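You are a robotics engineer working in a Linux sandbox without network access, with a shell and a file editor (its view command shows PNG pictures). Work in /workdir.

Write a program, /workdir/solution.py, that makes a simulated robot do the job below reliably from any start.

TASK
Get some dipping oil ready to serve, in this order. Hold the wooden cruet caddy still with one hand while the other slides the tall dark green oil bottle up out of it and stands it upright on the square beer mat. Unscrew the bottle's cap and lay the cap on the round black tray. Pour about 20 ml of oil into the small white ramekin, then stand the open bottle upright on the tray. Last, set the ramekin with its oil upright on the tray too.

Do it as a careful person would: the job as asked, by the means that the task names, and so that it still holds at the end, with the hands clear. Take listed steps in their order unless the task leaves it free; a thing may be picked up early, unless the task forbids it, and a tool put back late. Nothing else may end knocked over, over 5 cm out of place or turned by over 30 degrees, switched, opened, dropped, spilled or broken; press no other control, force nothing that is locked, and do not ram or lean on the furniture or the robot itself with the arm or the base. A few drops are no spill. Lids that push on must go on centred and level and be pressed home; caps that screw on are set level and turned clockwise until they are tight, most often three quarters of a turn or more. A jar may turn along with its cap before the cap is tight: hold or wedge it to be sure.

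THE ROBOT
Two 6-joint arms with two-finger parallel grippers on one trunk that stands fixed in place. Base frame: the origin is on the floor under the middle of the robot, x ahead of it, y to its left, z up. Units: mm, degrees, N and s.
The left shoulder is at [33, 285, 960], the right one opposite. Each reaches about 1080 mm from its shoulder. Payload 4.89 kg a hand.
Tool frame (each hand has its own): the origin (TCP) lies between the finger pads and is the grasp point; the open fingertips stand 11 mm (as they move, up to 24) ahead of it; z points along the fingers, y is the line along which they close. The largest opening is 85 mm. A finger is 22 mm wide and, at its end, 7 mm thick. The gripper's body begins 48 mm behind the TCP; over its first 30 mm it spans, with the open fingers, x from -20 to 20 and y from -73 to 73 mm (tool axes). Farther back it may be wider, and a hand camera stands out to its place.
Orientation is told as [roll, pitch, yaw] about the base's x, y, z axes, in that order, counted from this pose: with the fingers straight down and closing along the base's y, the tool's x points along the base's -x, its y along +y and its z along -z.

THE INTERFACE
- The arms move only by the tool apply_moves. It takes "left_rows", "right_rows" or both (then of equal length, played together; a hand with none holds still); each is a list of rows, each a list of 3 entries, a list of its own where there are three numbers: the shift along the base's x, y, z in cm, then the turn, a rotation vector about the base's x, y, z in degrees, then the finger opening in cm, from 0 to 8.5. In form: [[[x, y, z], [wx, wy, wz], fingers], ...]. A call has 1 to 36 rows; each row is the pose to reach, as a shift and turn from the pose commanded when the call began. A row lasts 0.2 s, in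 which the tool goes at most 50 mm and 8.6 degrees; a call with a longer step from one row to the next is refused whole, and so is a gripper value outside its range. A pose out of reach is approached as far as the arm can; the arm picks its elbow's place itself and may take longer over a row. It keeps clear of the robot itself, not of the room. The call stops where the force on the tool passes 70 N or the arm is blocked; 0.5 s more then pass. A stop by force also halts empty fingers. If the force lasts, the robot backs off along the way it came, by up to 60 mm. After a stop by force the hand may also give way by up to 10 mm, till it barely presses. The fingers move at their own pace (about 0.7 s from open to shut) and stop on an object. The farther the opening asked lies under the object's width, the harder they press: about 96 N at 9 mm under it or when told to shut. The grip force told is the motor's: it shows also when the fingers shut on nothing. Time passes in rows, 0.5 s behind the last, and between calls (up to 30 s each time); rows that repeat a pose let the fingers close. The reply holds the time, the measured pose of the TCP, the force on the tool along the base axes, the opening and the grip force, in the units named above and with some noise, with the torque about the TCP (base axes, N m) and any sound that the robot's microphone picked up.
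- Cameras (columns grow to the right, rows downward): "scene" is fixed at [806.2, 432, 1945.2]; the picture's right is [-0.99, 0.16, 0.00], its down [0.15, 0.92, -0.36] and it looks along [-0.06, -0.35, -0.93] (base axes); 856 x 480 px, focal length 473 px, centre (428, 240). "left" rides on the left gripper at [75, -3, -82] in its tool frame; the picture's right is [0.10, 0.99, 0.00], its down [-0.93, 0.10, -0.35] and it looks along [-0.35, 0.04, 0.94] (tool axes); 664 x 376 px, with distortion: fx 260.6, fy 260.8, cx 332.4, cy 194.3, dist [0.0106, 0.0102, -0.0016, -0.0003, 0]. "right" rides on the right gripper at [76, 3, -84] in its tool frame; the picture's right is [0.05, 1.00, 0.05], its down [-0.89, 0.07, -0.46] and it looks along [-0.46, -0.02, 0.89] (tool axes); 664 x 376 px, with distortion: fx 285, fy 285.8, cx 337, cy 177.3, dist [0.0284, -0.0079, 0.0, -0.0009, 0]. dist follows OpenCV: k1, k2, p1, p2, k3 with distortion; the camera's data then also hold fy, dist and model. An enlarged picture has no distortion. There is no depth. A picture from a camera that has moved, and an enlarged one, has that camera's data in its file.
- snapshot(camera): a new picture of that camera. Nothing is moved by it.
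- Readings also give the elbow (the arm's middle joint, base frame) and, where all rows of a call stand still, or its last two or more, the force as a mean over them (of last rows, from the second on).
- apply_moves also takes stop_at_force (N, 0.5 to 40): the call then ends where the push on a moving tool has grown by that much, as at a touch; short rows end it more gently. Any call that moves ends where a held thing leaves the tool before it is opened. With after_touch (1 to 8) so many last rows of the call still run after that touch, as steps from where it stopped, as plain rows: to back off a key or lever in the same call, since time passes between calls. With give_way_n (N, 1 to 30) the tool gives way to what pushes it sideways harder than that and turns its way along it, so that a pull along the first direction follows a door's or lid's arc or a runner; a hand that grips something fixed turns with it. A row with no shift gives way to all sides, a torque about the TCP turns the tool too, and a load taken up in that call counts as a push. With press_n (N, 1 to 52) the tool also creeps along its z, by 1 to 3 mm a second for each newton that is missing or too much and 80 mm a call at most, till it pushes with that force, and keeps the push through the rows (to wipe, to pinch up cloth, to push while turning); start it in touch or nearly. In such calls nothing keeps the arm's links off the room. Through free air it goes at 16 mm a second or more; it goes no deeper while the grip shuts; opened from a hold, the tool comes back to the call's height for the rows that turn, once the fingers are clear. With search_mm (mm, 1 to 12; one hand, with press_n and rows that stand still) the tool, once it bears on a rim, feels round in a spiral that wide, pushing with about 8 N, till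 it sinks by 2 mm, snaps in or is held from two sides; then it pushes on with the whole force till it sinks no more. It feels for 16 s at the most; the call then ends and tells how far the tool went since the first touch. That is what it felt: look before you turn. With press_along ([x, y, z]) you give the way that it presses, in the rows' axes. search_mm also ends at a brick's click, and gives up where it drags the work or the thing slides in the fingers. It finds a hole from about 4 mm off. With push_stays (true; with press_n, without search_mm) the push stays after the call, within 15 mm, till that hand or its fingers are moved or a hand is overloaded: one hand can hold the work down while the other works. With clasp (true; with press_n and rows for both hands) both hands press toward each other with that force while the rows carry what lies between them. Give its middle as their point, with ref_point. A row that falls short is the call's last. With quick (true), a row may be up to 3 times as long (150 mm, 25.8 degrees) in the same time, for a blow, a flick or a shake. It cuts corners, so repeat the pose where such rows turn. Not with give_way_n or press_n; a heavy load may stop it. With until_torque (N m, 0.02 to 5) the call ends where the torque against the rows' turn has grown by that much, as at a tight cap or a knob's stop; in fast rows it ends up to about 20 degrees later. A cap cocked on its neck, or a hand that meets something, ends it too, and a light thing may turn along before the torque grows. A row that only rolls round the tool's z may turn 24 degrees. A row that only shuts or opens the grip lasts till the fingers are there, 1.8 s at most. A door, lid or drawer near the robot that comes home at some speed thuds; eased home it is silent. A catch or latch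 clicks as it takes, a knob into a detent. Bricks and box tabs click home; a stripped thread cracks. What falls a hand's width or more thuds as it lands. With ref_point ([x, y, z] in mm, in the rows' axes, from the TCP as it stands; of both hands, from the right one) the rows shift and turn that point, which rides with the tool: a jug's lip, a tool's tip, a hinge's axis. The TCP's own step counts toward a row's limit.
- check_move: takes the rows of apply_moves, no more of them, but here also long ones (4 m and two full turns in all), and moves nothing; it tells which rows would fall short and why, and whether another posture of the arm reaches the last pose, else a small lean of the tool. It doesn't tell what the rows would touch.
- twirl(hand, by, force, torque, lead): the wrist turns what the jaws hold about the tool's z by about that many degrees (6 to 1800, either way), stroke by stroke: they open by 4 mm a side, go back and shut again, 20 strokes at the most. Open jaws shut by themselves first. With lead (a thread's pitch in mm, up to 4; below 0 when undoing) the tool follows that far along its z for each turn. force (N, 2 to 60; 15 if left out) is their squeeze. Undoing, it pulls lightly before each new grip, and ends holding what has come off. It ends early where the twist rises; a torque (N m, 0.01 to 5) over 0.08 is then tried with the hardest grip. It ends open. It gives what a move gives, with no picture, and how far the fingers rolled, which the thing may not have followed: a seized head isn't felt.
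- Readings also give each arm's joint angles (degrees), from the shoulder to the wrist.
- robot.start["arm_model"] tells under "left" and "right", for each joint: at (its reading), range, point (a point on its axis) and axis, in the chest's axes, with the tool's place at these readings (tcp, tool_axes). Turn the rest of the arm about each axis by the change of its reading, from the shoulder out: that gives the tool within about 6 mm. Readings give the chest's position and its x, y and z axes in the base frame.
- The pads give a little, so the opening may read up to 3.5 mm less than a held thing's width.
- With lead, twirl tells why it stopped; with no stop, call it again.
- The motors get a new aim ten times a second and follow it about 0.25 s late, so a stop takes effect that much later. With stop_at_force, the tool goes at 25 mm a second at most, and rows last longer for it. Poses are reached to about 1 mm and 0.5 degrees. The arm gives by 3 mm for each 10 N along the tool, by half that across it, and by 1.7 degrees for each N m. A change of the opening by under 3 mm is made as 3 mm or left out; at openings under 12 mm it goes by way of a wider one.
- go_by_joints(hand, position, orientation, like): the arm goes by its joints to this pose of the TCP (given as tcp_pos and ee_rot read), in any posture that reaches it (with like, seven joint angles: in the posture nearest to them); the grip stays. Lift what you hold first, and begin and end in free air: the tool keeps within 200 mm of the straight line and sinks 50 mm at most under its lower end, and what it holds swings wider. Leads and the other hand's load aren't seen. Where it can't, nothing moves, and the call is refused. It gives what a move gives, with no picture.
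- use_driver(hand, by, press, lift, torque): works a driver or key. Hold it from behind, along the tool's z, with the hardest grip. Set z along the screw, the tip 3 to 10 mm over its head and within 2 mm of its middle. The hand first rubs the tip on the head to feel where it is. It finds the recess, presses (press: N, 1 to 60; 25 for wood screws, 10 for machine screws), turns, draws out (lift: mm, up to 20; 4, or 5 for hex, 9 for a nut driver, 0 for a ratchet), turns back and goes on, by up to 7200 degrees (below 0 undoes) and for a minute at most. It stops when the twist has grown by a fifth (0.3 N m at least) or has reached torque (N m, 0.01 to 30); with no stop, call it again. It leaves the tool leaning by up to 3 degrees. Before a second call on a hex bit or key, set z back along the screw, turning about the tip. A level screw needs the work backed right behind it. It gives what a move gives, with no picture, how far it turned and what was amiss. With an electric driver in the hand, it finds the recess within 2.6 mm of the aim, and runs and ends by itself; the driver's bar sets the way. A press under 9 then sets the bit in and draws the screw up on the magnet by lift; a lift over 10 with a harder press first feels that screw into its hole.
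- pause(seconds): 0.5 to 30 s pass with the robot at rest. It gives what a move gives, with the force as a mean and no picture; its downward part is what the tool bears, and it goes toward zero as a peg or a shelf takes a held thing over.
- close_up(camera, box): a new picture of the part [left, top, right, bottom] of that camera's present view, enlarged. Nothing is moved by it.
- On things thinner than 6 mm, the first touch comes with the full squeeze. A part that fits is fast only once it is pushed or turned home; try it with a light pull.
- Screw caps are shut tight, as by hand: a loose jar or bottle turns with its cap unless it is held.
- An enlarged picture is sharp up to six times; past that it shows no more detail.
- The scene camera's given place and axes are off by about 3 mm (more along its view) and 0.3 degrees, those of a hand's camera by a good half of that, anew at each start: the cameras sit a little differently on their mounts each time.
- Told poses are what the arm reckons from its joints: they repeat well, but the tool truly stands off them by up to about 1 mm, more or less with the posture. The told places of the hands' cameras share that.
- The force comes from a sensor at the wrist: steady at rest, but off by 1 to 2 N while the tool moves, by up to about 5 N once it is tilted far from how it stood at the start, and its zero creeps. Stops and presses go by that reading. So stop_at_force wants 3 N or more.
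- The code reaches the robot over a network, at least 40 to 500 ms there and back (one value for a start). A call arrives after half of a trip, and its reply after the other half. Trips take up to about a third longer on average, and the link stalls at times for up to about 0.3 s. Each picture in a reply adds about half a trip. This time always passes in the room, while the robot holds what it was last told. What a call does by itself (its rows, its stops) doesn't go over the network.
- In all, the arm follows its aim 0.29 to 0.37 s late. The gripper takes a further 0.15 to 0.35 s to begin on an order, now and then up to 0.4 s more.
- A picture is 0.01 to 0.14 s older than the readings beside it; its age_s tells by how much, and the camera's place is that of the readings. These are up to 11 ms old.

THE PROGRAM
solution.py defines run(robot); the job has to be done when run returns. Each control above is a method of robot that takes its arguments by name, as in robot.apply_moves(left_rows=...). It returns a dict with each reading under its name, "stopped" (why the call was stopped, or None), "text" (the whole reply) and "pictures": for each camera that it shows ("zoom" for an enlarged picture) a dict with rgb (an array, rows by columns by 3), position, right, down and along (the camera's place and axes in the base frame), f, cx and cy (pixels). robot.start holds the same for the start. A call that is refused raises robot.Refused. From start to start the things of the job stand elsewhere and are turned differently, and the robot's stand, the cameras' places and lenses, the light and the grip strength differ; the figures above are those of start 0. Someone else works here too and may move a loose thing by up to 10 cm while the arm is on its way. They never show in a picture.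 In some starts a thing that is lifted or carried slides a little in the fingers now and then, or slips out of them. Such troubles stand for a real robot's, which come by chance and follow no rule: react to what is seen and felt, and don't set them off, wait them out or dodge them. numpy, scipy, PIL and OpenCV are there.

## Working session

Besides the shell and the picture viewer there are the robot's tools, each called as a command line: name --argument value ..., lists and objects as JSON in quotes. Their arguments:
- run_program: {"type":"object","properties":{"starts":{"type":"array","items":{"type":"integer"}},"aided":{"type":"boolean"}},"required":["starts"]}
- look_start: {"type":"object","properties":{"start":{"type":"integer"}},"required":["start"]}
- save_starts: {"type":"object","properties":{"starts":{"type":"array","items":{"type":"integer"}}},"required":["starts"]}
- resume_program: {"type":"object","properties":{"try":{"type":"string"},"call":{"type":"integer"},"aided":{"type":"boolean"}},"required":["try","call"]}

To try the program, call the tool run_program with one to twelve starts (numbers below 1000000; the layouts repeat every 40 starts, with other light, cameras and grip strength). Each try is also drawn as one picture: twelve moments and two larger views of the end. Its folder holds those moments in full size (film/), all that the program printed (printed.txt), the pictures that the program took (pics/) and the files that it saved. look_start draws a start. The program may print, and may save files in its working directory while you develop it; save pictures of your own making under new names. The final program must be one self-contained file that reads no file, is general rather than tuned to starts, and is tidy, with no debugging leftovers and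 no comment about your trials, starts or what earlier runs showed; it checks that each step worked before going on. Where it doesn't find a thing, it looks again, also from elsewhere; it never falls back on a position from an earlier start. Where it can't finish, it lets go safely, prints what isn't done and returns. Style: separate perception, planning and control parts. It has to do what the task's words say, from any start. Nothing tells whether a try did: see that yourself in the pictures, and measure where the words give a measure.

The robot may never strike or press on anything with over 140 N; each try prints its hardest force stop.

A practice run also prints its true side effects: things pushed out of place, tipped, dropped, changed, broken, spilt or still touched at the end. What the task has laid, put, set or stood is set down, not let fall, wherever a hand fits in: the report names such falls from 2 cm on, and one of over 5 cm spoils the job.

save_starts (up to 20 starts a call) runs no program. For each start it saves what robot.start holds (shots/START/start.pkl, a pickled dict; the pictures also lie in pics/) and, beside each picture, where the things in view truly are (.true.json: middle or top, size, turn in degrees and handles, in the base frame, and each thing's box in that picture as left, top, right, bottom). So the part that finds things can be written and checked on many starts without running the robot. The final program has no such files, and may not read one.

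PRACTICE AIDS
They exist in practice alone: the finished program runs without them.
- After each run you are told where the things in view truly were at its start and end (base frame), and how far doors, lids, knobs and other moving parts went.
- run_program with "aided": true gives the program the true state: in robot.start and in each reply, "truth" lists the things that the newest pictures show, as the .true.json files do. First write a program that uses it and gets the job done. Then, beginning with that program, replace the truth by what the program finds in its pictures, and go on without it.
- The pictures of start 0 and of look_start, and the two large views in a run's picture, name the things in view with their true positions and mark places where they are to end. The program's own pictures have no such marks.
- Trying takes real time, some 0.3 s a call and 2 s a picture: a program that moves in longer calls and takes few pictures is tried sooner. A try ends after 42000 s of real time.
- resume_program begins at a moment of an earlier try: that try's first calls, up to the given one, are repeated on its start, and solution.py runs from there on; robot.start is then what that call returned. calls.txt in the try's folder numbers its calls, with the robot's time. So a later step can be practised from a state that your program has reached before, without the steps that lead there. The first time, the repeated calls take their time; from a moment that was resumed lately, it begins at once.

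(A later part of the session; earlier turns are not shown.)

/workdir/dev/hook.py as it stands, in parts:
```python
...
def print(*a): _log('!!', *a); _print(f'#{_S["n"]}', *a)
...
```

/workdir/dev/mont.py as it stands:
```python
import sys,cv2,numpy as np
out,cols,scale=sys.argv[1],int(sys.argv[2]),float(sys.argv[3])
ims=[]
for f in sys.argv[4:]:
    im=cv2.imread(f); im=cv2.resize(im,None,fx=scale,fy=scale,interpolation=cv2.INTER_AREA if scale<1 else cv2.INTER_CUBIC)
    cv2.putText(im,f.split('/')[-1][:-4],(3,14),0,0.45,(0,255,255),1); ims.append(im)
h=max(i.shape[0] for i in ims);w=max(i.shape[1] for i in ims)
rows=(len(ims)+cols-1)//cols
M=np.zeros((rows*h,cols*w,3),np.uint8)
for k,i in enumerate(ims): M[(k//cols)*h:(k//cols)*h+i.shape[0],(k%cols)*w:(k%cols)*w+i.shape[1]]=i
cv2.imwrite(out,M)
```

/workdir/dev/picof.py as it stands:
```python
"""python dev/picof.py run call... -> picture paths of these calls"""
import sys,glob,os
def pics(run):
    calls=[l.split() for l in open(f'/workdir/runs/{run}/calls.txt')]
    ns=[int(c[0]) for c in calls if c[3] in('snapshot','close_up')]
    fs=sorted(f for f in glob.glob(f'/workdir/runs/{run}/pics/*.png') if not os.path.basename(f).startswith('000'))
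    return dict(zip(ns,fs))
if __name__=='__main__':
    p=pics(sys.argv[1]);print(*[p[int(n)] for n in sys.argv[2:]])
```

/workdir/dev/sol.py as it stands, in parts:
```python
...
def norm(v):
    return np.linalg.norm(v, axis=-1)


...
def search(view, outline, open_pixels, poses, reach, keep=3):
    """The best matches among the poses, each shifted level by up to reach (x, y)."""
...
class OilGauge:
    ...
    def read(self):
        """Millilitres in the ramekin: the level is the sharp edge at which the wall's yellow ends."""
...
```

run_program --starts '[7,43,44,49,62,64,69,73,76,51,46,54]' --aided true

```text
start 7: the program ran to its end; ended at 344 s after 179 calls; force stops 0; side effects: none; picture: runs/013_start7/film.png
truly, at the start (base frame, mm): cruet caddy middle [951.0, 21.0, 934.0], turned 7.0 degrees; tall oil bottle middle [921.0, 23.0, 906.0], turned -89.0 degrees; beer mat middle [696.0, -52.0, 742.0], turned 160.0 degrees; round tray middle [775.0, 330.0, 753.0], turned -169.0 degrees; ramekin middle [689.0, -264.0, 764.0], turned -139.0 degrees
truly, at the end (base frame, mm): cruet caddy middle [951.0, 20.0, 934.0], turned 7.0 degrees; tall oil bottle middle [684.0, 278.0, 902.0], turned -50.0 degrees; beer mat middle [696.0, -52.0, 742.0], turned 160.0 degrees; round tray middle [775.0, 330.0, 753.0], turned -169.0 degrees; ramekin middle [812.0, 341.0, 768.0], turned -166.0 degrees
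truly, parts that move: menu right panel turns from 172 (shut) to 0 (open) degrees: 43 at the start, 43 to 43 on the way, 43 at the end; menu left panel turns from 172 (shut) to 0 (open) degrees: 41 at the start, 41 to 41 on the way, 41 at the end
#172 MOVED ramekin [812. 342. 773.] by [ 0. -1. -5.] tilt 0
#179 Done, with about 24 ml of oil in the ramekin.

start 43: the program ran to its end; ended at 317 s after 176 calls; force stops 0; side effects: none; picture: runs/013_start43/film.png
truly, at the start (base frame, mm): cruet caddy middle [949.0, 21.0, 937.0], turned -85.0 degrees; tall oil bottle middle [955.0, 63.0, 908.0], turned 170.0 degrees; beer mat middle [913.0, -195.0, 745.0], turned 9.0 degrees; round tray middle [745.0, 470.0, 756.0], turned -162.0 degrees; ramekin middle [754.0, 35.0, 767.0], turned 90.0 degrees
truly, at the end (base frame, mm): cruet caddy middle [950.0, 23.0, 937.0], turned -86.0 degrees; tall oil bottle middle [651.0, 423.0, 905.0], turned -104.0 degrees; beer mat middle [913.0, -195.0, 745.0], turned 9.0 degrees; round tray middle [745.0, 470.0, 756.0], turned -162.0 degrees; ramekin middle [781.0, 483.0, 771.0], turned 62.0 degrees
truly, parts that move: menu left panel turns from 172 (shut) to 0 (open) degrees: 41 at the start, 41 to 41 on the way, 41 at the end; menu right panel turns from 172 (shut) to 0 (open) degrees: 43 at the start, 43 to 43 on the way, 43 at the end
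#176 Done, with about 29 ml of oil in the ramekin.

start 44: the program ran to its end; ended at 379 s after 196 calls; force stops 0; side effects: none; picture: runs/013_start44/film.png
truly, at the start (base frame, mm): cruet caddy middle [956.0, 185.0, 933.0], turned 124.0 degrees; tall oil bottle middle [970.0, 151.0, 905.0], turned 136.0 degrees; beer mat middle [1002.0, 27.0, 741.0], turned -166.0 degrees; round tray middle [807.0, 426.0, 751.0], turned 94.0 degrees; ramekin middle [812.0, -128.0, 763.0], turned -105.0 degrees
truly, at the end (base frame, mm): cruet caddy middle [957.0, 187.0, 933.0], turned 124.0 degrees; tall oil bottle middle [711.0, 369.0, 900.0], turned 129.0 degrees; beer mat middle [1002.0, 27.0, 741.0], turned -166.0 degrees; round tray middle [807.0, 426.0, 751.0], turned 94.0 degrees; ramekin middle [841.0, 440.0, 767.0], turned -126.0 degrees
truly, parts that move: menu left panel turns from 172 (shut) to 0 (open) degrees: 41 at the start, 41 to 41 on the way, 41 at the end; menu right panel turns from 172 (shut) to 0 (open) degrees: 43 at the start, 43 to 43 on the way, 43 at the end
#27 MOVED tall oil bottle [970. 151. 905.] by [-34.   1.   0.] tilt 0
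#27 MOVED pepper shaker [901. 196. 792.] by [-34.   0.   0.] tilt 0
#27 MOVED salt shaker [967. 241. 792.] by [-34.   0.   0.] tilt 0
#27 MOVED lid [ 970.  151. 1054.] by [-34.   1.   0.] tilt 0
#64 MOVED pepper shaker [866. 193. 792.] by [35.  4.  1.] tilt 0
#64 MOVED salt shaker [931. 240. 792.] by [36.  2.  1.] tilt 0
#167 MOVED tall oil bottle [715. 375. 901.] by [-8. -8.  0.] tilt 2
#196 Done, with about 58 ml of oil in the ramekin.

start 49: the program ran to its end; ended at 112 s after 63 calls; force stops 0; side effects: caddy was pushed out of place; picture: runs/013_start49/film.png
truly, at the start (base frame, mm): cruet caddy middle [846.0, 193.0, 940.0], turned 35.0 degrees; tall oil bottle middle [815.0, 160.0, 911.0], turned 119.0 degrees; beer mat middle [674.0, 312.0, 748.0], turned -174.0 degrees; round tray middle [961.0, -175.0, 759.0], turned 3.0 degrees; ramekin middle [1118.0, 301.0, 770.0], turned 22.0 degrees; lid middle [815.0, 160.0, 1060.0], turned 119.0 degrees; menu left panel middle [576.0, 87.0, 893.0], turned to 41.0 degrees (shut 172.0, open 0.0)
truly, at the end (base frame, mm): cruet caddy middle [844.0, 194.0, 940.0], turned -25.0 degrees; tall oil bottle middle [673.0, 311.0, 905.0], turned 110.0 degrees; beer mat middle [674.0, 312.0, 748.0], turned -174.0 degrees; round tray middle [961.0, -175.0, 759.0], turned 3.0 degrees; ramekin middle [1118.0, 301.0, 770.0], turned 22.0 degrees; lid middle [673.0, 311.0, 1054.0], turned 110.0 degrees; menu right panel middle [680.0, -75.0, 893.0], turned to 43.0 degrees (shut 172.0, open 0.0); folding drinks menu middle [629.0, 6.0, 893.0], turned -36.0 degrees
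truly, parts that move: menu left panel turns from 172 (shut) to 0 (open) degrees: 41 at the start, 41 to 41 on the way, 41 at the end; menu right panel turns from 172 (shut) to 0 (open) degrees: 43 at the start, 43 to 43 on the way, 43 at the end
#27 MOVED tall oil bottle [815. 160. 911.] by [-16.  44.   0.] tilt 0
#27 MOVED pepper shaker [856. 249. 799.] by [ 41. -35.   0.] tilt 0
#27 MOVED salt shaker [902. 183. 799.] by [-38. -42.   0.] tilt 0
#27 MOVED lid [ 815.  160. 1060.] by [-16.  44.   0.] tilt 0
#59 Trying to leave the caddy in its place: no way was found to slide the caddy back
#59 Trying to leave the caddy in its place: no way was found to slide the caddy back
#59 Trying to leave the caddy in its place: no way was found to slide the caddy back
#59 Trying to leave the caddy in its place: no way was found to slide the caddy back
#63 Not done: leave the caddy in its place; unscrew the cap; lay the cap on the tray; pour the oil; stand the bottle on the tray; set the ramekin on the tray; take the hands away

start 62: the program ran to its end; ended at 401 s after 208 calls; force stops 0; side effects: none; picture: runs/013_start62/film.png
truly, at the start (base frame, mm): cruet caddy middle [926.0, 371.0, 938.0], turned 38.0 degrees; tall oil bottle middle [901.0, 344.0, 909.0], turned 2.0 degrees; beer mat middle [842.0, 132.0, 746.0], turned -76.0 degrees; round tray middle [666.0, 760.0, 758.0], turned -16.0 degrees; ramekin middle [647.0, 305.0, 768.0], turned 104.0 degrees
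truly, at the end (base frame, mm): cruet caddy middle [927.0, 370.0, 938.0], turned 39.0 degrees; tall oil bottle middle [776.0, 736.0, 906.0], turned -14.0 degrees; beer mat middle [842.0, 132.0, 746.0], turned -76.0 degrees; round tray middle [666.0, 760.0, 758.0], turned -16.0 degrees; ramekin middle [634.0, 717.0, 772.0], turned 10.0 degrees
truly, parts that move: menu left panel turns from 172 (shut) to 0 (open) degrees: 41 at the start, 41 to 41 on the way, 41 at the end; menu right panel turns from 172 (shut) to 0 (open) degrees: 43 at the start, 43 to 43 on the way, 43 at the end
#27 MOVED tall oil bottle [902. 343. 909.] by [-68.  -9.   0.] tilt 0
#27 MOVED pepper shaker [933. 426. 797.] by [-68.  -9.   0.] tilt 0
#27 MOVED salt shaker [983. 363. 797.] by [-68.  -9.   0.] tilt 0
#27 MOVED lid [ 902.  343. 1058.] by [-68.  -9.   0.] tilt 0
#66 MOVED pepper shaker [866. 415. 797.] by [67. 11.  0.] tilt 0
#66 MOVED salt shaker [917. 353. 797.] by [67. 11.  0.] tilt 0
#208 Done, with about 29 ml of oil in the ramekin.

start 64: the program ran to its end; ended at 133 s after 54 calls; force stops 0; side effects: caddy was pushed out of place; picture: runs/013_start64/film.png
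truly, at the start (base frame, mm): cruet caddy middle [889.0, 116.0, 939.0], turned -45.0 degrees; tall oil bottle middle [854.0, 132.0, 911.0], turned 105.0 degrees; beer mat middle [773.0, 353.0, 748.0], turned 34.0 degrees; round tray middle [1053.0, -225.0, 758.0], turned 36.0 degrees; ramekin middle [958.0, 338.0, 770.0], turned 9.0 degrees
truly, at the end (base frame, mm): cruet caddy middle [831.0, 196.0, 939.0], turned -72.0 degrees; tall oil bottle middle [807.0, 226.0, 911.0], turned 77.0 degrees; beer mat middle [773.0, 353.0, 748.0], turned 34.0 degrees; round tray middle [1053.0, -225.0, 758.0], turned 36.0 degrees; ramekin middle [958.0, 338.0, 770.0], turned 9.0 degrees; lid middle [807.0, 226.0, 1060.0], turned 77.0 degrees
truly, parts that move: menu left panel turns from 172 (shut) to 0 (open) degrees: 41 at the start, 41 to 41 on the way, 41 at the end; menu right panel turns from 172 (shut) to 0 (open) degrees: 43 at the start, 43 to 43 on the way, 43 at the end
#36 MOVED tall oil bottle [854. 132. 911.] by [-27.  70.   0.] tilt 0
#36 MOVED pepper shaker [946. 117. 799.] by [-46.  27.   0.] tilt 0
#36 MOVED salt shaker [889.  60. 799.] by [-66.  61.   0.] tilt 0
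#36 MOVED lid [ 854.  132. 1060.] by [-27.  70.   0.] tilt 0
#41 Trying to stand the bottle on the beer mat: no way was found to hold the caddy
#47 MOVED tall oil bottle [828. 202. 911.] by [-21.  24.   0.] tilt 0
#47 MOVED pepper shaker [901. 145. 799.] by [-20.  25.   0.] tilt 0
#47 MOVED salt shaker [824. 122. 799.] by [-19.  24.   0.] tilt 0
#47 MOVED lid [ 828.  202. 1060.] by [-21.  24.   0.] tilt 0
#52 Trying to stand the bottle on the beer mat: no way was found to hold the caddy
#52 Trying to stand the bottle on the beer mat: no way was found to hold the caddy and draw out the bottle
#52 Trying to stand the bottle on the beer mat: no way was found to hold the caddy and draw out the bottle
#54 Not done: stand the bottle on the beer mat; leave the caddy in its place; unscrew the cap; lay the cap on the tray; pour the oil; stand the bottle on the tray; set the ramekin on the tray; take the hands away

start 69: the program ran to its end; ended at 411 s after 229 calls; force stops 0; side effects: salt shaker tipped; salt shaker was pushed out of place; picture: runs/013_start69/film.png
truly, at the start (base frame, mm): cruet caddy middle [878.0, 387.0, 938.0], turned 108.0 degrees; tall oil bottle middle [895.0, 354.0, 910.0], turned 138.0 degrees; beer mat middle [913.0, -28.0, 746.0], turned 120.0 degrees; round tray middle [710.0, 775.0, 757.0], turned 77.0 degrees; ramekin middle [645.0, 131.0, 769.0], turned -142.0 degrees
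truly, at the end (base frame, mm): cruet caddy middle [881.0, 386.0, 938.0], turned -72.0 degrees; tall oil bottle middle [793.0, 726.0, 906.0], turned 109.0 degrees; beer mat middle [913.0, -28.0, 746.0], turned 120.0 degrees; round tray middle [711.0, 775.0, 757.0], turned 77.0 degrees; ramekin middle [669.0, 777.0, 772.0], turned 118.0 degrees
truly, parts that move: menu right panel turns from 172 (shut) to 0 (open) degrees: 43 at the start, 43 to 43 on the way, 43 at the end; menu left panel turns from 172 (shut) to 0 (open) degrees: 41 at the start, 41 to 41 on the way, 41 at the end
#27 MOVED tall oil bottle [895. 353. 910.] by [-52. -26.   0.] tilt 0
#27 MOVED pepper shaker [828. 413. 798.] by [10.  4.  0.] tilt 0
#27 MOVED salt shaker [904. 437. 798.] by [  5. -57.   0.] tilt 0
#27 MOVED lid [ 895.  353. 1059.] by [-52. -26.   0.] tilt 0
#65 MOVED salt shaker [911. 381. 798.] by [ 5. 52.  2.] tilt 3
#65 Trying to leave the caddy in its place: the left hand did not arrive (it fell short)
#66 MOVED pepper shaker [839. 412. 804.] by [144. -66.  46.] tilt 17
#66 MOVED salt shaker [916. 433. 800.] by [  35. -161.   51.] tilt 17
#66 Trying to leave the caddy in its place: the left hand did not arrive (it fell short)
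#68 MOVED salt shaker [950. 270. 857.] by [-43.  68. -85.] tilt 93
#68 MOVED pepper shaker [985. 343. 857.] by [  6.   6. -59.] tilt 0
#68 Trying to leave the caddy in its place: the caddy slipped out of the left hand
#77 MOVED salt shaker [906. 339. 772.] by [-37.  81.   1.] tilt 93
#77 MOVED pepper shaker [994. 348. 798.] by [-57.  16.   0.] tilt 0
#221 MOVED ramekin [669. 777. 778.] by [ 0.  0. -6.] tilt 0
#229 Done, with about 23 ml of oil in the ramekin.

start 73: the program ran to its end; ended at 426 s after 201 calls; force stops 0; side effects: none; picture: runs/013_start73/film.png
truly, at the start (base frame, mm): cruet caddy middle [992.0, 74.0, 939.0], turned -178.0 degrees; tall oil bottle middle [1036.0, 71.0, 911.0], turned -41.0 degrees; beer mat middle [834.0, -340.0, 747.0], turned 1.0 degrees; round tray middle [819.0, 364.0, 759.0], turned 103.0 degrees; ramekin middle [774.0, -15.0, 770.0], turned 34.0 degrees
truly, at the end (base frame, mm): cruet caddy middle [994.0, 75.0, 939.0], turned -179.0 degrees; tall oil bottle middle [822.0, 265.0, 907.0], turned 45.0 degrees; beer mat middle [834.0, -340.0, 747.0], turned 1.0 degrees; round tray middle [819.0, 364.0, 759.0], turned 103.0 degrees; ramekin middle [856.0, 382.0, 774.0], turned 148.0 degrees
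truly, parts that move: menu left panel turns from 172 (shut) to 0 (open) degrees: 41 at the start, 41 to 41 on the way, 41 at the end; menu right panel turns from 172 (shut) to 0 (open) degrees: 42.9 at the start, 42.9 to 42.9 on the way, 42.9 at the end
#27 MOVED tall oil bottle [1036.   71.  911.] by [-38.  26.   0.] tilt 0
#27 MOVED salt shaker [951. 113. 799.] by [-48. -22.   0.] tilt 0
#27 MOVED pepper shaker [953.  33. 799.] by [ -8. -10.   0.] tilt 0
#27 MOVED lid [1036.   71. 1060.] by [-38.  26.   0.] tilt 0
#51 MOVED tall oil bottle [ 839. -340.  906.] by [-11.   4.  -1.] tilt 0
#51 MOVED lid [ 849. -344. 1054.] by [-21.   9.   0.] tilt 0
#66 MOVED salt shaker [904.  93. 799.] by [48. 22.  0.] tilt 0
#66 MOVED pepper shaker [945.  24. 799.] by [ 9. 10.  0.] tilt 0
#172 MOVED tall oil bottle [821. 248. 908.] by [ 0. 16.  0.] tilt 1
#201 Done, with about 23 ml of oil in the ramekin.

start 76: the program ran to its end; ended at 364 s after 214 calls; force stops 0; side effects: none; picture: runs/013_start76/film.png
truly, at the start (base frame, mm): cruet caddy middle [901.0, 187.0, 942.0], turned -99.0 degrees; tall oil bottle middle [899.0, 226.0, 913.0], turned 33.0 degrees; beer mat middle [1053.0, 49.0, 750.0], turned -8.0 degrees; round tray middle [764.0, 597.0, 762.0], turned -98.0 degrees; ramekin middle [626.0, 74.0, 772.0], turned 60.0 degrees
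truly, at the end (base frame, mm): cruet caddy middle [901.0, 188.0, 942.0], turned -99.0 degrees; tall oil bottle middle [862.0, 543.0, 910.0], turned -56.0 degrees; beer mat middle [1053.0, 49.0, 750.0], turned -8.0 degrees; round tray middle [764.0, 597.0, 762.0], turned -98.0 degrees; ramekin middle [729.0, 558.0, 776.0], turned -23.0 degrees
truly, parts that move: menu left panel turns from 172 (shut) to 0 (open) degrees: 41 at the start, 41 to 41 on the way, 41 at the end; menu right panel turns from 172 (shut) to 0 (open) degrees: 43 at the start, 43 to 43 on the way, 43 at the end
#68 Trying to unscrew the cap: the cap did not come off
#214 Done, with about 24 ml of oil in the ramekin.

start 51: the program ran to its end; ended at 310 s after 176 calls; force stops 0; side effects: none; picture: runs/013_start51/film.png
truly, at the start (base frame, mm): cruet caddy middle [903.0, 101.0, 936.0], turned -90.0 degrees; tall oil bottle middle [893.0, 141.0, 908.0], turned 125.0 degrees; beer mat middle [993.0, -172.0, 744.0], turned -133.0 degrees; round tray middle [788.0, 476.0, 755.0], turned 177.0 degrees; ramekin middle [674.0, 149.0, 766.0], turned 167.0 degrees
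truly, at the end (base frame, mm): cruet caddy middle [903.0, 102.0, 936.0], turned -91.0 degrees; tall oil bottle middle [708.0, 384.0, 904.0], turned 58.0 degrees; beer mat middle [993.0, -172.0, 744.0], turned -133.0 degrees; round tray middle [788.0, 476.0, 755.0], turned 177.0 degrees; ramekin middle [686.0, 494.0, 770.0], turned 143.0 degrees
truly, parts that move: menu right panel turns from 172 (shut) to 0 (open) degrees: 43 at the start, 43 to 43 on the way, 43 at the end; menu left panel turns from 172 (shut) to 0 (open) degrees: 41 at the start, 41 to 41 on the way, 41 at the end
#176 Done, with about 22 ml of oil in the ramekin.

start 46: the program ran to its end; ended at 309 s after 182 calls; force stops 0; side effects: none; picture: runs/013_start46/film.png
truly, at the start (base frame, mm): cruet caddy middle [818.0, -5.0, 928.0], turned -113.0 degrees; tall oil bottle middle [840.0, 28.0, 900.0], turned 161.0 degrees; beer mat middle [1018.0, -222.0, 737.0], turned -52.0 degrees; round tray middle [861.0, 348.0, 747.0], turned -86.0 degrees; ramekin middle [802.0, -227.0, 759.0], turned -97.0 degrees
truly, at the end (base frame, mm): cruet caddy middle [817.0, -6.0, 928.0], turned -112.0 degrees; tall oil bottle middle [821.0, 235.0, 896.0], turned 73.0 degrees; beer mat middle [1018.0, -222.0, 737.0], turned -52.0 degrees; round tray middle [861.0, 348.0, 747.0], turned -86.0 degrees; ramekin middle [900.0, 325.0, 763.0], turned -104.0 degrees
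truly, parts that move: menu left panel turns from 172 (shut) to 0 (open) degrees: 41 at the start, 41 to 41 on the way, 41 at the end; menu right panel turns from 172 (shut) to 0 (open) degrees: 43 at the start, 43 to 43 on the way, 43 at the end
#182 Done, with about 22 ml of oil in the ramekin.

start 54: the program ran to its end; ended at 355 s after 187 calls; force stops 0; side effects: none; picture: runs/013_start54/film.png
truly, at the start (base frame, mm): cruet caddy middle [773.0, 76.0, 929.0], turned 161.0 degrees; tall oil bottle middle [808.0, 73.0, 900.0], turned 124.0 degrees; beer mat middle [904.0, -240.0, 737.0], turned -35.0 degrees; round tray middle [837.0, 427.0, 748.0], turned -20.0 degrees; ramekin middle [971.0, 29.0, 759.0], turned 114.0 degrees
truly, at the end (base frame, mm): cruet caddy middle [773.0, 75.0, 929.0], turned 161.0 degrees; tall oil bottle middle [811.0, 334.0, 897.0], turned 33.0 degrees; beer mat middle [904.0, -240.0, 737.0], turned -35.0 degrees; round tray middle [837.0, 427.0, 748.0], turned -20.0 degrees; ramekin middle [811.0, 451.0, 763.0], turned 84.0 degrees
truly, parts that move: menu right panel turns from 172 (shut) to 0 (open) degrees: 43 at the start, 43 to 43 on the way, 43 at the end; menu left panel turns from 172 (shut) to 0 (open) degrees: 41 at the start, 41 to 41 on the way, 41 at the end
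#147 MOVED tall oil bottle [803. 331. 897.] by [11.  4.  0.] tilt 1
#187 Done, with about 26 ml of oil in the ramekin.
```

```bash
cd /workdir; cat > dev/oil.py <<'E'
import sys,re,glob
for d in sorted(glob.glob(f'/workdir/runs/{sys.argv[1]}*')):
    try: L=open(d+'/log.txt').read().split('\n')
    except: continue
    T={int(l.split()[0]):float(l.split()[1]) for l in open(d+'/calls.txt')}
    out=[];t0=None
    for l in L:
        if ' lean ' in l: out.append('<'+re.search(r'tilt (\S+)/',l).group(1)+'>')
        m=re.match(r'  oil #(\d+) (\S+)',l)
        if m and float(m.group(2))>0:
            if t0 is None: t0=T.get(int(m.group(1)),0);out=out[-3:]+['#'+m.group(1)]
            out.append(f'{m.group(2)}@{T.get(int(m.group(1)),0)-t0:.1f}')
    if t0: print(d.split('/')[-1],*out)
E
python dev/oil.py 013
```

```text
013_start43 <88.9> <90.0> <90.2> #126 0.1@0.0 <90.5> 7.1@2.5 8.6@3.3 10.1@4.1 11.3@4.9 14.1@5.7 14.2@6.5 14.4@7.2 <91.4> 24.3@10.1 <83.8> 28.7@13.4 <39.9>
013_start44 <89.7> <90.0> <90.7> #150 5.9@0.0 14.1@1.0 <83.4> 10.4@4.7 <90.7> 34.5@8.1 <83.2> 57.7@11.8 <40.0>
013_start46 <89.7> <90.2> <90.8> #130 0.2@0.0 <91.2> 2.0@2.2 2.3@2.9 6.8@3.5 7.5@4.2 7.9@4.8 8.0@5.4 <91.9> 14.9@8.0 19.3@8.7 <84.3> 22.0@11.7 <40.0>
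013_start51 <89.9> <90.6> <91.3> #129 0.6@0.0 3.9@0.8 6.3@1.6 9.4@2.4 10.1@3.2 9.7@4.0 <92.0> 15.2@6.8 20.0@7.6 <84.3> 22.0@11.3 <40.1>
013_start54 <90.5> <90.8> <91.3> #127 4.7@0.0 8.2@0.8 12.0@1.6 14.2@2.5 9.2@3.3 <91.8> 18.5@6.2 17.4@7.0 21.1@7.8 <84.2> 25.7@11.2 <40.2>
013_start62 <89.6> <90.3> <90.7> #149 2.7@0.0 6.8@0.7 10.4@1.4 9.7@2.1 10.8@2.8 <91.3> 18.8@5.5 18.1@6.2 22.8@6.9 <83.7> 28.9@10.0 <40.1>
013_start69 <89.8> <90.0> <90.9> #160 0.4@0.0 1.3@0.5 3.3@1.1 4.8@1.6 6.4@2.2 7.3@2.7 8.2@3.3 8.4@3.8 8.4@4.4 <90.9> 11.8@6.8 13.0@7.4 13.1@8.0 12.9@8.5 <91.9> 16.5@11.0 18.9@11.5 <84.7> 22.7@14.4 <40.0>
013_start7 <90.6> <91.2> <92.1> #132 1.2@0.0 5.6@1.0 7.3@2.0 11.5@3.1 8.5@4.1 11.3@5.1 <92.5> 19.8@8.4 <84.6> 24.4@12.4 <40.3>
013_start73 <90.4> <90.4> <91.5> #153 5.1@0.0 12.6@1.1 <83.8> 11.4@4.9 <91.4> 15.3@8.4 15.8@9.5 17.7@10.7 <83.7> 22.9@14.5 <40.1>
013_start76 <90.4> <91.6> <91.7> #149 0.7@0.0 0.7@0.6 2.2@1.1 3.3@1.6 4.5@2.2 2.2@2.7 <92.4> 14.6@5.1 13.0@5.7 14.0@6.2 13.3@6.7 <92.8> 19.8@9.2 <85.4> 24.5@12.4 <39.9>
```

```bash
cd /workdir && python dev/mont.py /tmp/m.png 4 0.55 $(python dev/picof.py 013_start44 148 150 151 153 155 157) $(python dev/picof.py 013_start73 154 156 158 162) $(python dev/picof.py 013_start54 130 131); grep -n -A14 'oil #148' runs/013_start44/log.txt | cut -c1-180
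```

```text
133:  oil #148 0.0
134-149 288.1 r lean 6 [ 836.9 -328.3  824.2] F [-0.3 -1.5 -6.5] M [0.11, -0.06, 0.13] w 52.0   bottle off [ 0.5 -0.2  3.8] tilt 90.7/91
135-  oil #150 5.9
136-  oil #151 14.1
137-152 292.9 r lean 11 [ 805.1 -329.   818.2] F [ 1.1 -2.  -6.5] M [0.21, 0.03, 0.1] w 52.0   bottle off [-4.4  0.4  3.5] tilt 83.4/86
138-  oil #153 10.4
139-154 296.2 r lean 9 [ 836.4 -328.6  824.3] F [-0.3 -1.6 -6.5] M [0.08, -0.11, 0.13] w 52.0   bottle off [-4.9  0.2  3.9] tilt 90.7/94
140-  oil #155 34.5
141-156 300.0 r lean 11 [ 805.7 -329.1  818.5] F [ 0.2 -2.2 -5.9] M [0.22, 0.0, 0.14] w 52.0   bottle off [-4.3 -0.   4.4] tilt 83.2/86
142-  oil #157 57.7
143-158 304.9 r lean 17 [ 715.  -221.4  886.6] F [ 0.  -2.  -5.6] M [0.21, -0.07, 0.14] w 52.0   bottle off [-4.   0.5  6.6] tilt 40.0/42
144-== stand the bottle on the tray
145-  see tray s#159:0.95/0.88 1 [803.3 423.9 742.7] err [-3.7 -2.1  3.2] sd [3.2 3.2 3.5]
146-160 310.4 l travel 17 [ 500.1  385.8 1222.3] F [-0.7  0.3 -0.1] M [-0.03, -0.13, -0.03] w 85.2   
147-161 316.4 r travel 25 [711.6 369.6 904.9] F [-1.8 -1.5 -6. ] M [0.17, -0.16, -0.14] w 52.0   bottle off [-4.1  0.3 12.1] tilt 0.5/3
```

View /tmp/m.png

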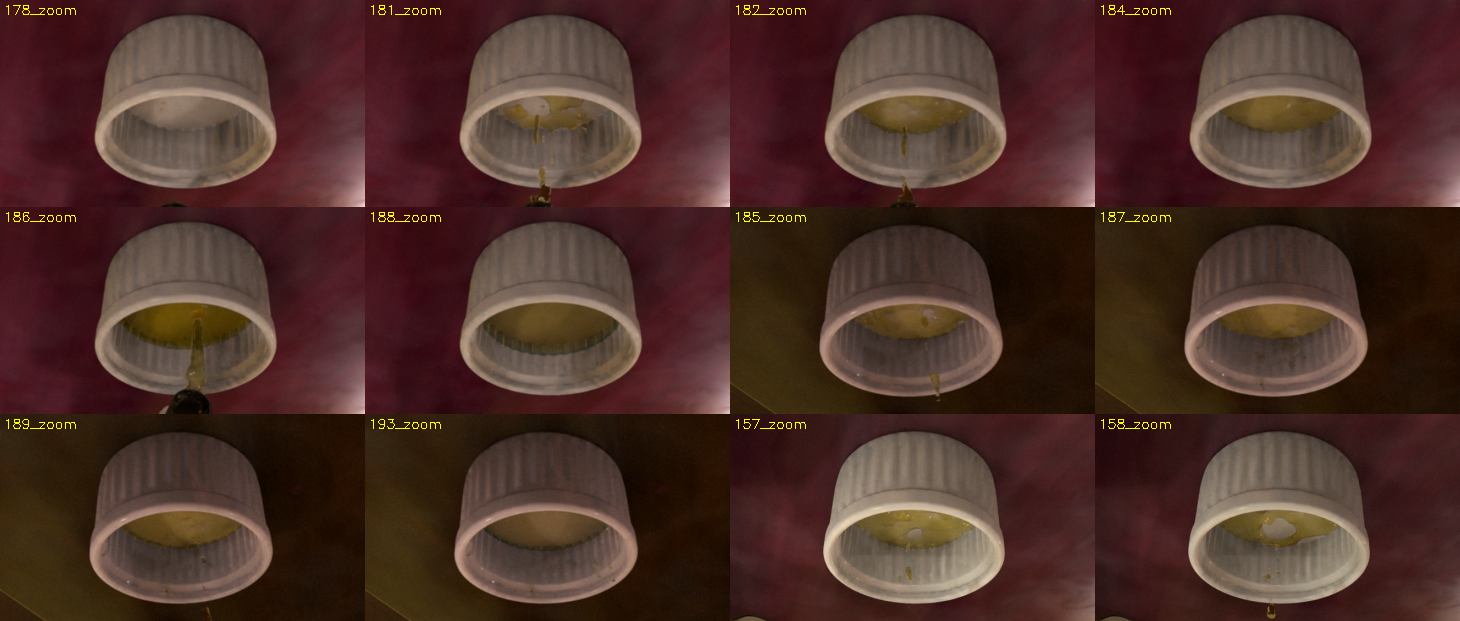

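```bash
cd /workdir && cat > dev/slides.py <<'E'
import sys,re,glob,numpy as np
for d in sorted(glob.glob(f'/workdir/runs/{sys.argv[1]}*')):
    last={}
    for l in open(d+'/log.txt'):
        m=re.match(r'(\d+) (\S+) (\w) (\w+) (\d+) .* w (\S+) .*?(\w+) off \[(.*?)\] tilt (\S+)/(\S+)',l)
        k=re.match(r'(\d+) (\S+) (\w) ',l)
        if m:
            o=np.array(m[8].split(),float);dt=float(m[10])-float(m[9]) if m[10]!='None' else 0
            p=last.get(m[3])
            if p and (np.linalg.norm(o-p[0])>4 or abs(dt-p[1])>1.9 or abs(float(m[6])-p[2])>.6): print(d.split('/')[-1],m[1],m[2],m[3],m[4],m[5],m[7],'w',p[2],m[6],p[0],'->',o,f'dtilt {p[1]:.1f} -> {dt:.1f}')
            last[m[3]]=(o,dt,float(m[6]))
        elif k: last.pop(k[3],None)
E
python dev/slides.py 013; sed -n '/== unscrew/,/== lay/p' runs/013_start76/log.txt | cut -c1-230
```

```text
013_start43 34 60.5 l travel 34 bottle w 22.0 21.2 [-0.7  0.2  1.2] -> [-0.2 -0.6  2.2] dtilt -0.1 -> -0.1
013_start44 152 292.9 r lean 11 bottle w 52.0 52.0 [ 0.5 -0.2  3.8] -> [-4.4  0.4  3.5] dtilt 0.3 -> 2.6
013_start44 161 316.4 r travel 25 bottle w 52.0 52.0 [-4.   0.5  6.6] -> [-4.1  0.3 12.1] dtilt 2.0 -> 2.5
013_start44 184 360.5 l travel 33 ramekin w 7.6 6.8 [-0.8  1.3  2. ] -> [-1.8  1.4  2.8] dtilt 0.6 -> 2.8
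013_start54 36 62.4 r lower 25 bottle w 21.8 21.1 [-0.4 -0.2  2.1] -> [-0.6  0.6  4.6] dtilt -0.1 -> -0.1
013_start54 76 168.7 r travel 30 bottle w 52.5 51.8 [1.2 0.4 3.3] -> [ 2.   0.4 10.2] dtilt -0.2 -> -0.7
013_start54 141 267.2 r travel 36 bottle w 51.8 51.8 [ 2.   0.3 12.9] -> [ 1.5 -0.4 12.4] dtilt -0.2 -> 2.8
013_start69 66 137.3 l travel 28 caddy w 8.4 7.9 [-37.2  23.7  -8.1] -> [  2.4  42.9 -39.1] dtilt 3.0 -> 17.0
013_start69 67 138.9 l travel 2 caddy w 7.9 7.9 [  2.4  42.9 -39.1] -> [  4.3  46.  -46.1] dtilt 17.0 -> 17.0
013_start69 68 140.6 l set_fingers 2 caddy w 7.9 27.1 [  4.3  46.  -46.1] -> [-0.1 89.4 -4.1] dtilt 17.0 -> 0.0
013_start69 214 391.5 l travel 36 ramekin w 7.2 6.8 [-1.1 -1.7  3.3] -> [-3.4 -1.9  4.5] dtilt 2.6 -> 5.7
013_start69 215 394.6 l travel 12 ramekin w 6.8 6.5 [-3.4 -1.9  4.5] -> [-4.  -2.3  4.7] dtilt 5.7 -> 7.8
013_start7 59 135.8 l unscrew_cap 12 cap w 27.3 26.7 [-1.1 -1.  -0.1] -> [-0.7  0.3 -2.1] dtilt -0.3 -> 0.7
013_start7 145 280.8 r travel 25 bottle w 53.7 53.1 [ 2.8 -0.1  2.2] -> [ 1.8 -1.1  2.3] dtilt -0.3 -> 0.5
013_start7 166 324.1 l travel 30 ramekin w 7.2 6.3 [-1.4  2.7  3.7] -> [-2.8  2.   5.6] dtilt 1.2 -> 5.7
013_start73 45 95.7 r travel 17 bottle w 21.1 21.1 [-3.3 -0.2 13.2] -> [-1.4  0.3 16.5] dtilt -4.0 -> 3.6
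013_start73 79 171.1 r travel 31 bottle w 51.5 51.5 [7.6 0.3 2.3] -> [ 9.2  0.4 12.3] dtilt -0.1 -> 0.6
013_start73 166 354.2 r travel 21 bottle w 51.5 51.5 [ 9.6 -0.2 14.9] -> [ 9.2  0.2 21.3] dtilt -2.1 -> 5.8
013_start76 200 342.8 l travel 36 ramekin w 7.2 7.2 [ 0.4 -1.4  0.2] -> [-1.2 -2.9  1. ] dtilt 1.6 -> 3.6
== unscrew the cap
45 66.6 l travel 14 [ 499.   489.3 1226. ] F [ 0.8  0.5 -1.2] M [-0.11, 0.08, -0.06] w 34.4   
46 68.5 l set_fingers 2 [ 499.7  489.1 1225.9] F [ 0.7  0.6 -1. ] M [-0.13, 0.09, -0.06] w 84.7   
47 69.6 r travel 2 [ 981.8   19.2 1027.5] F [-0.1 -2.7  2.2] M [-0.02, 0.29, 0.25] w 45.6   
  see bottle r#48:0.95/0.67 l#49:0.90/0.52 2 [1043.8   48.3  748. ] err [ 0.8 -1.7 -2.5] sd [2.4 1.8 2.4]
50 73.5 r reach_in 14 [1036.7   45.4 1005.6] F [-0.5 -3.1  2.2] M [-0.02, 0.27, 0.27] w 45.6   
51 75.2 r set_fingers 2 [1036.8   45.2 1005.2] F [-0.2 -3.4  2.9] M [-0.04, 0.35, 0.28] w 21.7   
52 76.7 r take 4 [1037.3   44.8 1041.3] F [-0.4 -2.7 -3.6] M [-0.04, 0.31, 0.23] w 21.7   bottle off [-0.8 -1.7 -2.9] tilt 0.1/0
53 80.2 r travel 13 [ 720.1   31.1 1040. ] F [-0.8 -2.7 -3.5] M [0.05, 0.3, 0.26] w 21.3   bottle off [ 1.  -1.6 -2.2] tilt 0.1/0
54 83.9 r lower 25 [ 720.6   31.3 1004.1] F [-1.3 -2.3 -0.7] M [0.0, 0.35, 0.23] w 21.3 stopped in row 15 (right hand): the force on the tool changed by as much as was asked; the commanded pose now   bottle off [ 0.6 -1.4 -3.1] ti
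55 85.6 r set_fingers 2 [ 720.6   31.3 1004.1] F [-1.1 -2.7  2.7] M [0.02, 0.32, 0.28] w 46.7   
56 87.3 r release 5 [ 660.7   20.1 1026.3] F [-0.6 -2.8  1.9] M [0.05, 0.26, 0.28] w 46.7   
57 89.2 r travel 6 [666.8  -2.8 898.3] F [ 0.3 -2.7  2.3] M [-0.02, 0.3, 0.28] w 46.7   
58 90.7 r set_fingers 2 [666.3  -2.9 898.3] F [-0.6 -2.8  2.5] M [-0.01, 0.27, 0.21] w 85.1   
  see bottle l#59:0.83/1.00 r#60:0.93/0.70 2 [727.7  32.6 746.7] err [ 0.7 -1.4 -1.8] sd [2.1 1.8 2.2]
61 95.0 r reach_in 16 [725.3  31.2 867.7] F [-0.4 -3.   2.8] M [-0.03, 0.32, 0.24] w 85.1   
62 97.9 r set_fingers 2 [725.1  31.2 867.9] F [-0.1 -2.1  2.8] M [0.02, 0.32, 0.28] w 53.6   
63 100.0 r take 4 [725.9  31.  903.3] F [ 0.4 -2.7 -3.3] M [-0.02, 0.31, 0.25] w 53.6   bottle off [-0.  -0.6 20.5] tilt 0.3/0
64 103.4 r travel 13 [629.2 191.1 897.6] F [-0.6 -3.7 -3.2] M [0.08, 0.26, 0.35] w 53.6   bottle off [ 0.3 -1.1 19.8] tilt 0.3/0
65 106.3 l travel 11 [ 630.7  192.1 1145.8] F [-0.3  0.4 -0.4] M [-0.04, -0.02, 0.01] w 54.0   
  see cap l#66:1.00/1.00 1 [ 623.3  193.  1065.9] err [-6.7  1.  14.9] sd [2.4 2.1 2.2]
67 109.6 l reach_in 12 [ 623.7  193.7 1092.5] F [-0.2  0.1  0.2] M [0.0, -0.02, 0.03] w 54.0   
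68 118.0 l unscrew 0 [ 631.9  188.  1098. ] F [-0.2  0.   0.2] M [0.05, -0.01, 0.01] w 0.0 the grip shut on nothing {'fingers rolled': -150.0, 'strokes': 2} 
!! Trying to unscrew the cap: the cap did not come off
69 119.8 l set_fingers 2 [ 632.1  187.9 1097.9] F [-0.1 -0.3  0. ] M [0.07, -0.01, 0.02] w 53.6   
70 121.3 l release 4 [ 631.7  188.4 1148.8] F [-0.1 -0.2 -0.9] M [0.03, 0.0, 0.01] w 53.6   
71 127.3 l travel 26 [ 500.2  488.8 1225.4] F [ 0.4  0.2 -1. ] M [-0.09, 0.04, -0.04] w 53.6   
72 129.0 l set_fingers 2 [ 500.4  488.7 1225.2] F [ 0.5  0.1 -1.4] M [-0.09, 0.03, -0.04] w 85.1   
73 131.1 r travel 7 [725.4 127.3 897.2] F [-1.4 -2.2 -3.9] M [0.03, 0.17, 0.18] w 53.6   bottle off [ 1.1 -0.4 20.4] tilt 0.2/0
74 134.7 l travel 13 [ 728.4  127.9 1145.1] F [0.2 0.1 0. ] M [-0.02, 0.02, 0.02] w 54.3   
  see cap l#75:0.94/1.00 1 [ 719.8  128.2 1065.7] err [-7.2  0.2 13.7] sd [2.4 2.1 2.2]
76 137.9 l reach_in 12 [ 720.3  128.6 1092.3] F [ 0.  -0.3 -0.1] M [0.04, -0.01, 0.01] w 54.3   
77 162.2 l unscrew 0 [ 724.6  127.2 1100.1] F [ 0.2 -0.4 -0.1] M [0.0, -0.04, 0.01] w 27.6 it has come off its thread and is still held {'fingers rolled': -330.0, 'strokes': 3} 
78 164.1 l unscrew_cap 6 [ 724.2  127.2 1145.8] F [-0.4 -0.2 -0.5] M [0.02, -0.06, 0.01] w 27.6   cap off [-2.1 -0.  14.8] tilt 1.2/1
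79 167.2 l unscrew_cap 12 [ 724.4  127.1 1145.4] F [-0.1 -0.2  0. ] M [0.04, 0.01, 0.01] w 27.6   cap off [-0.8 -1.6 14.4] tilt 1.4/2
== lay the cap on the tray
```

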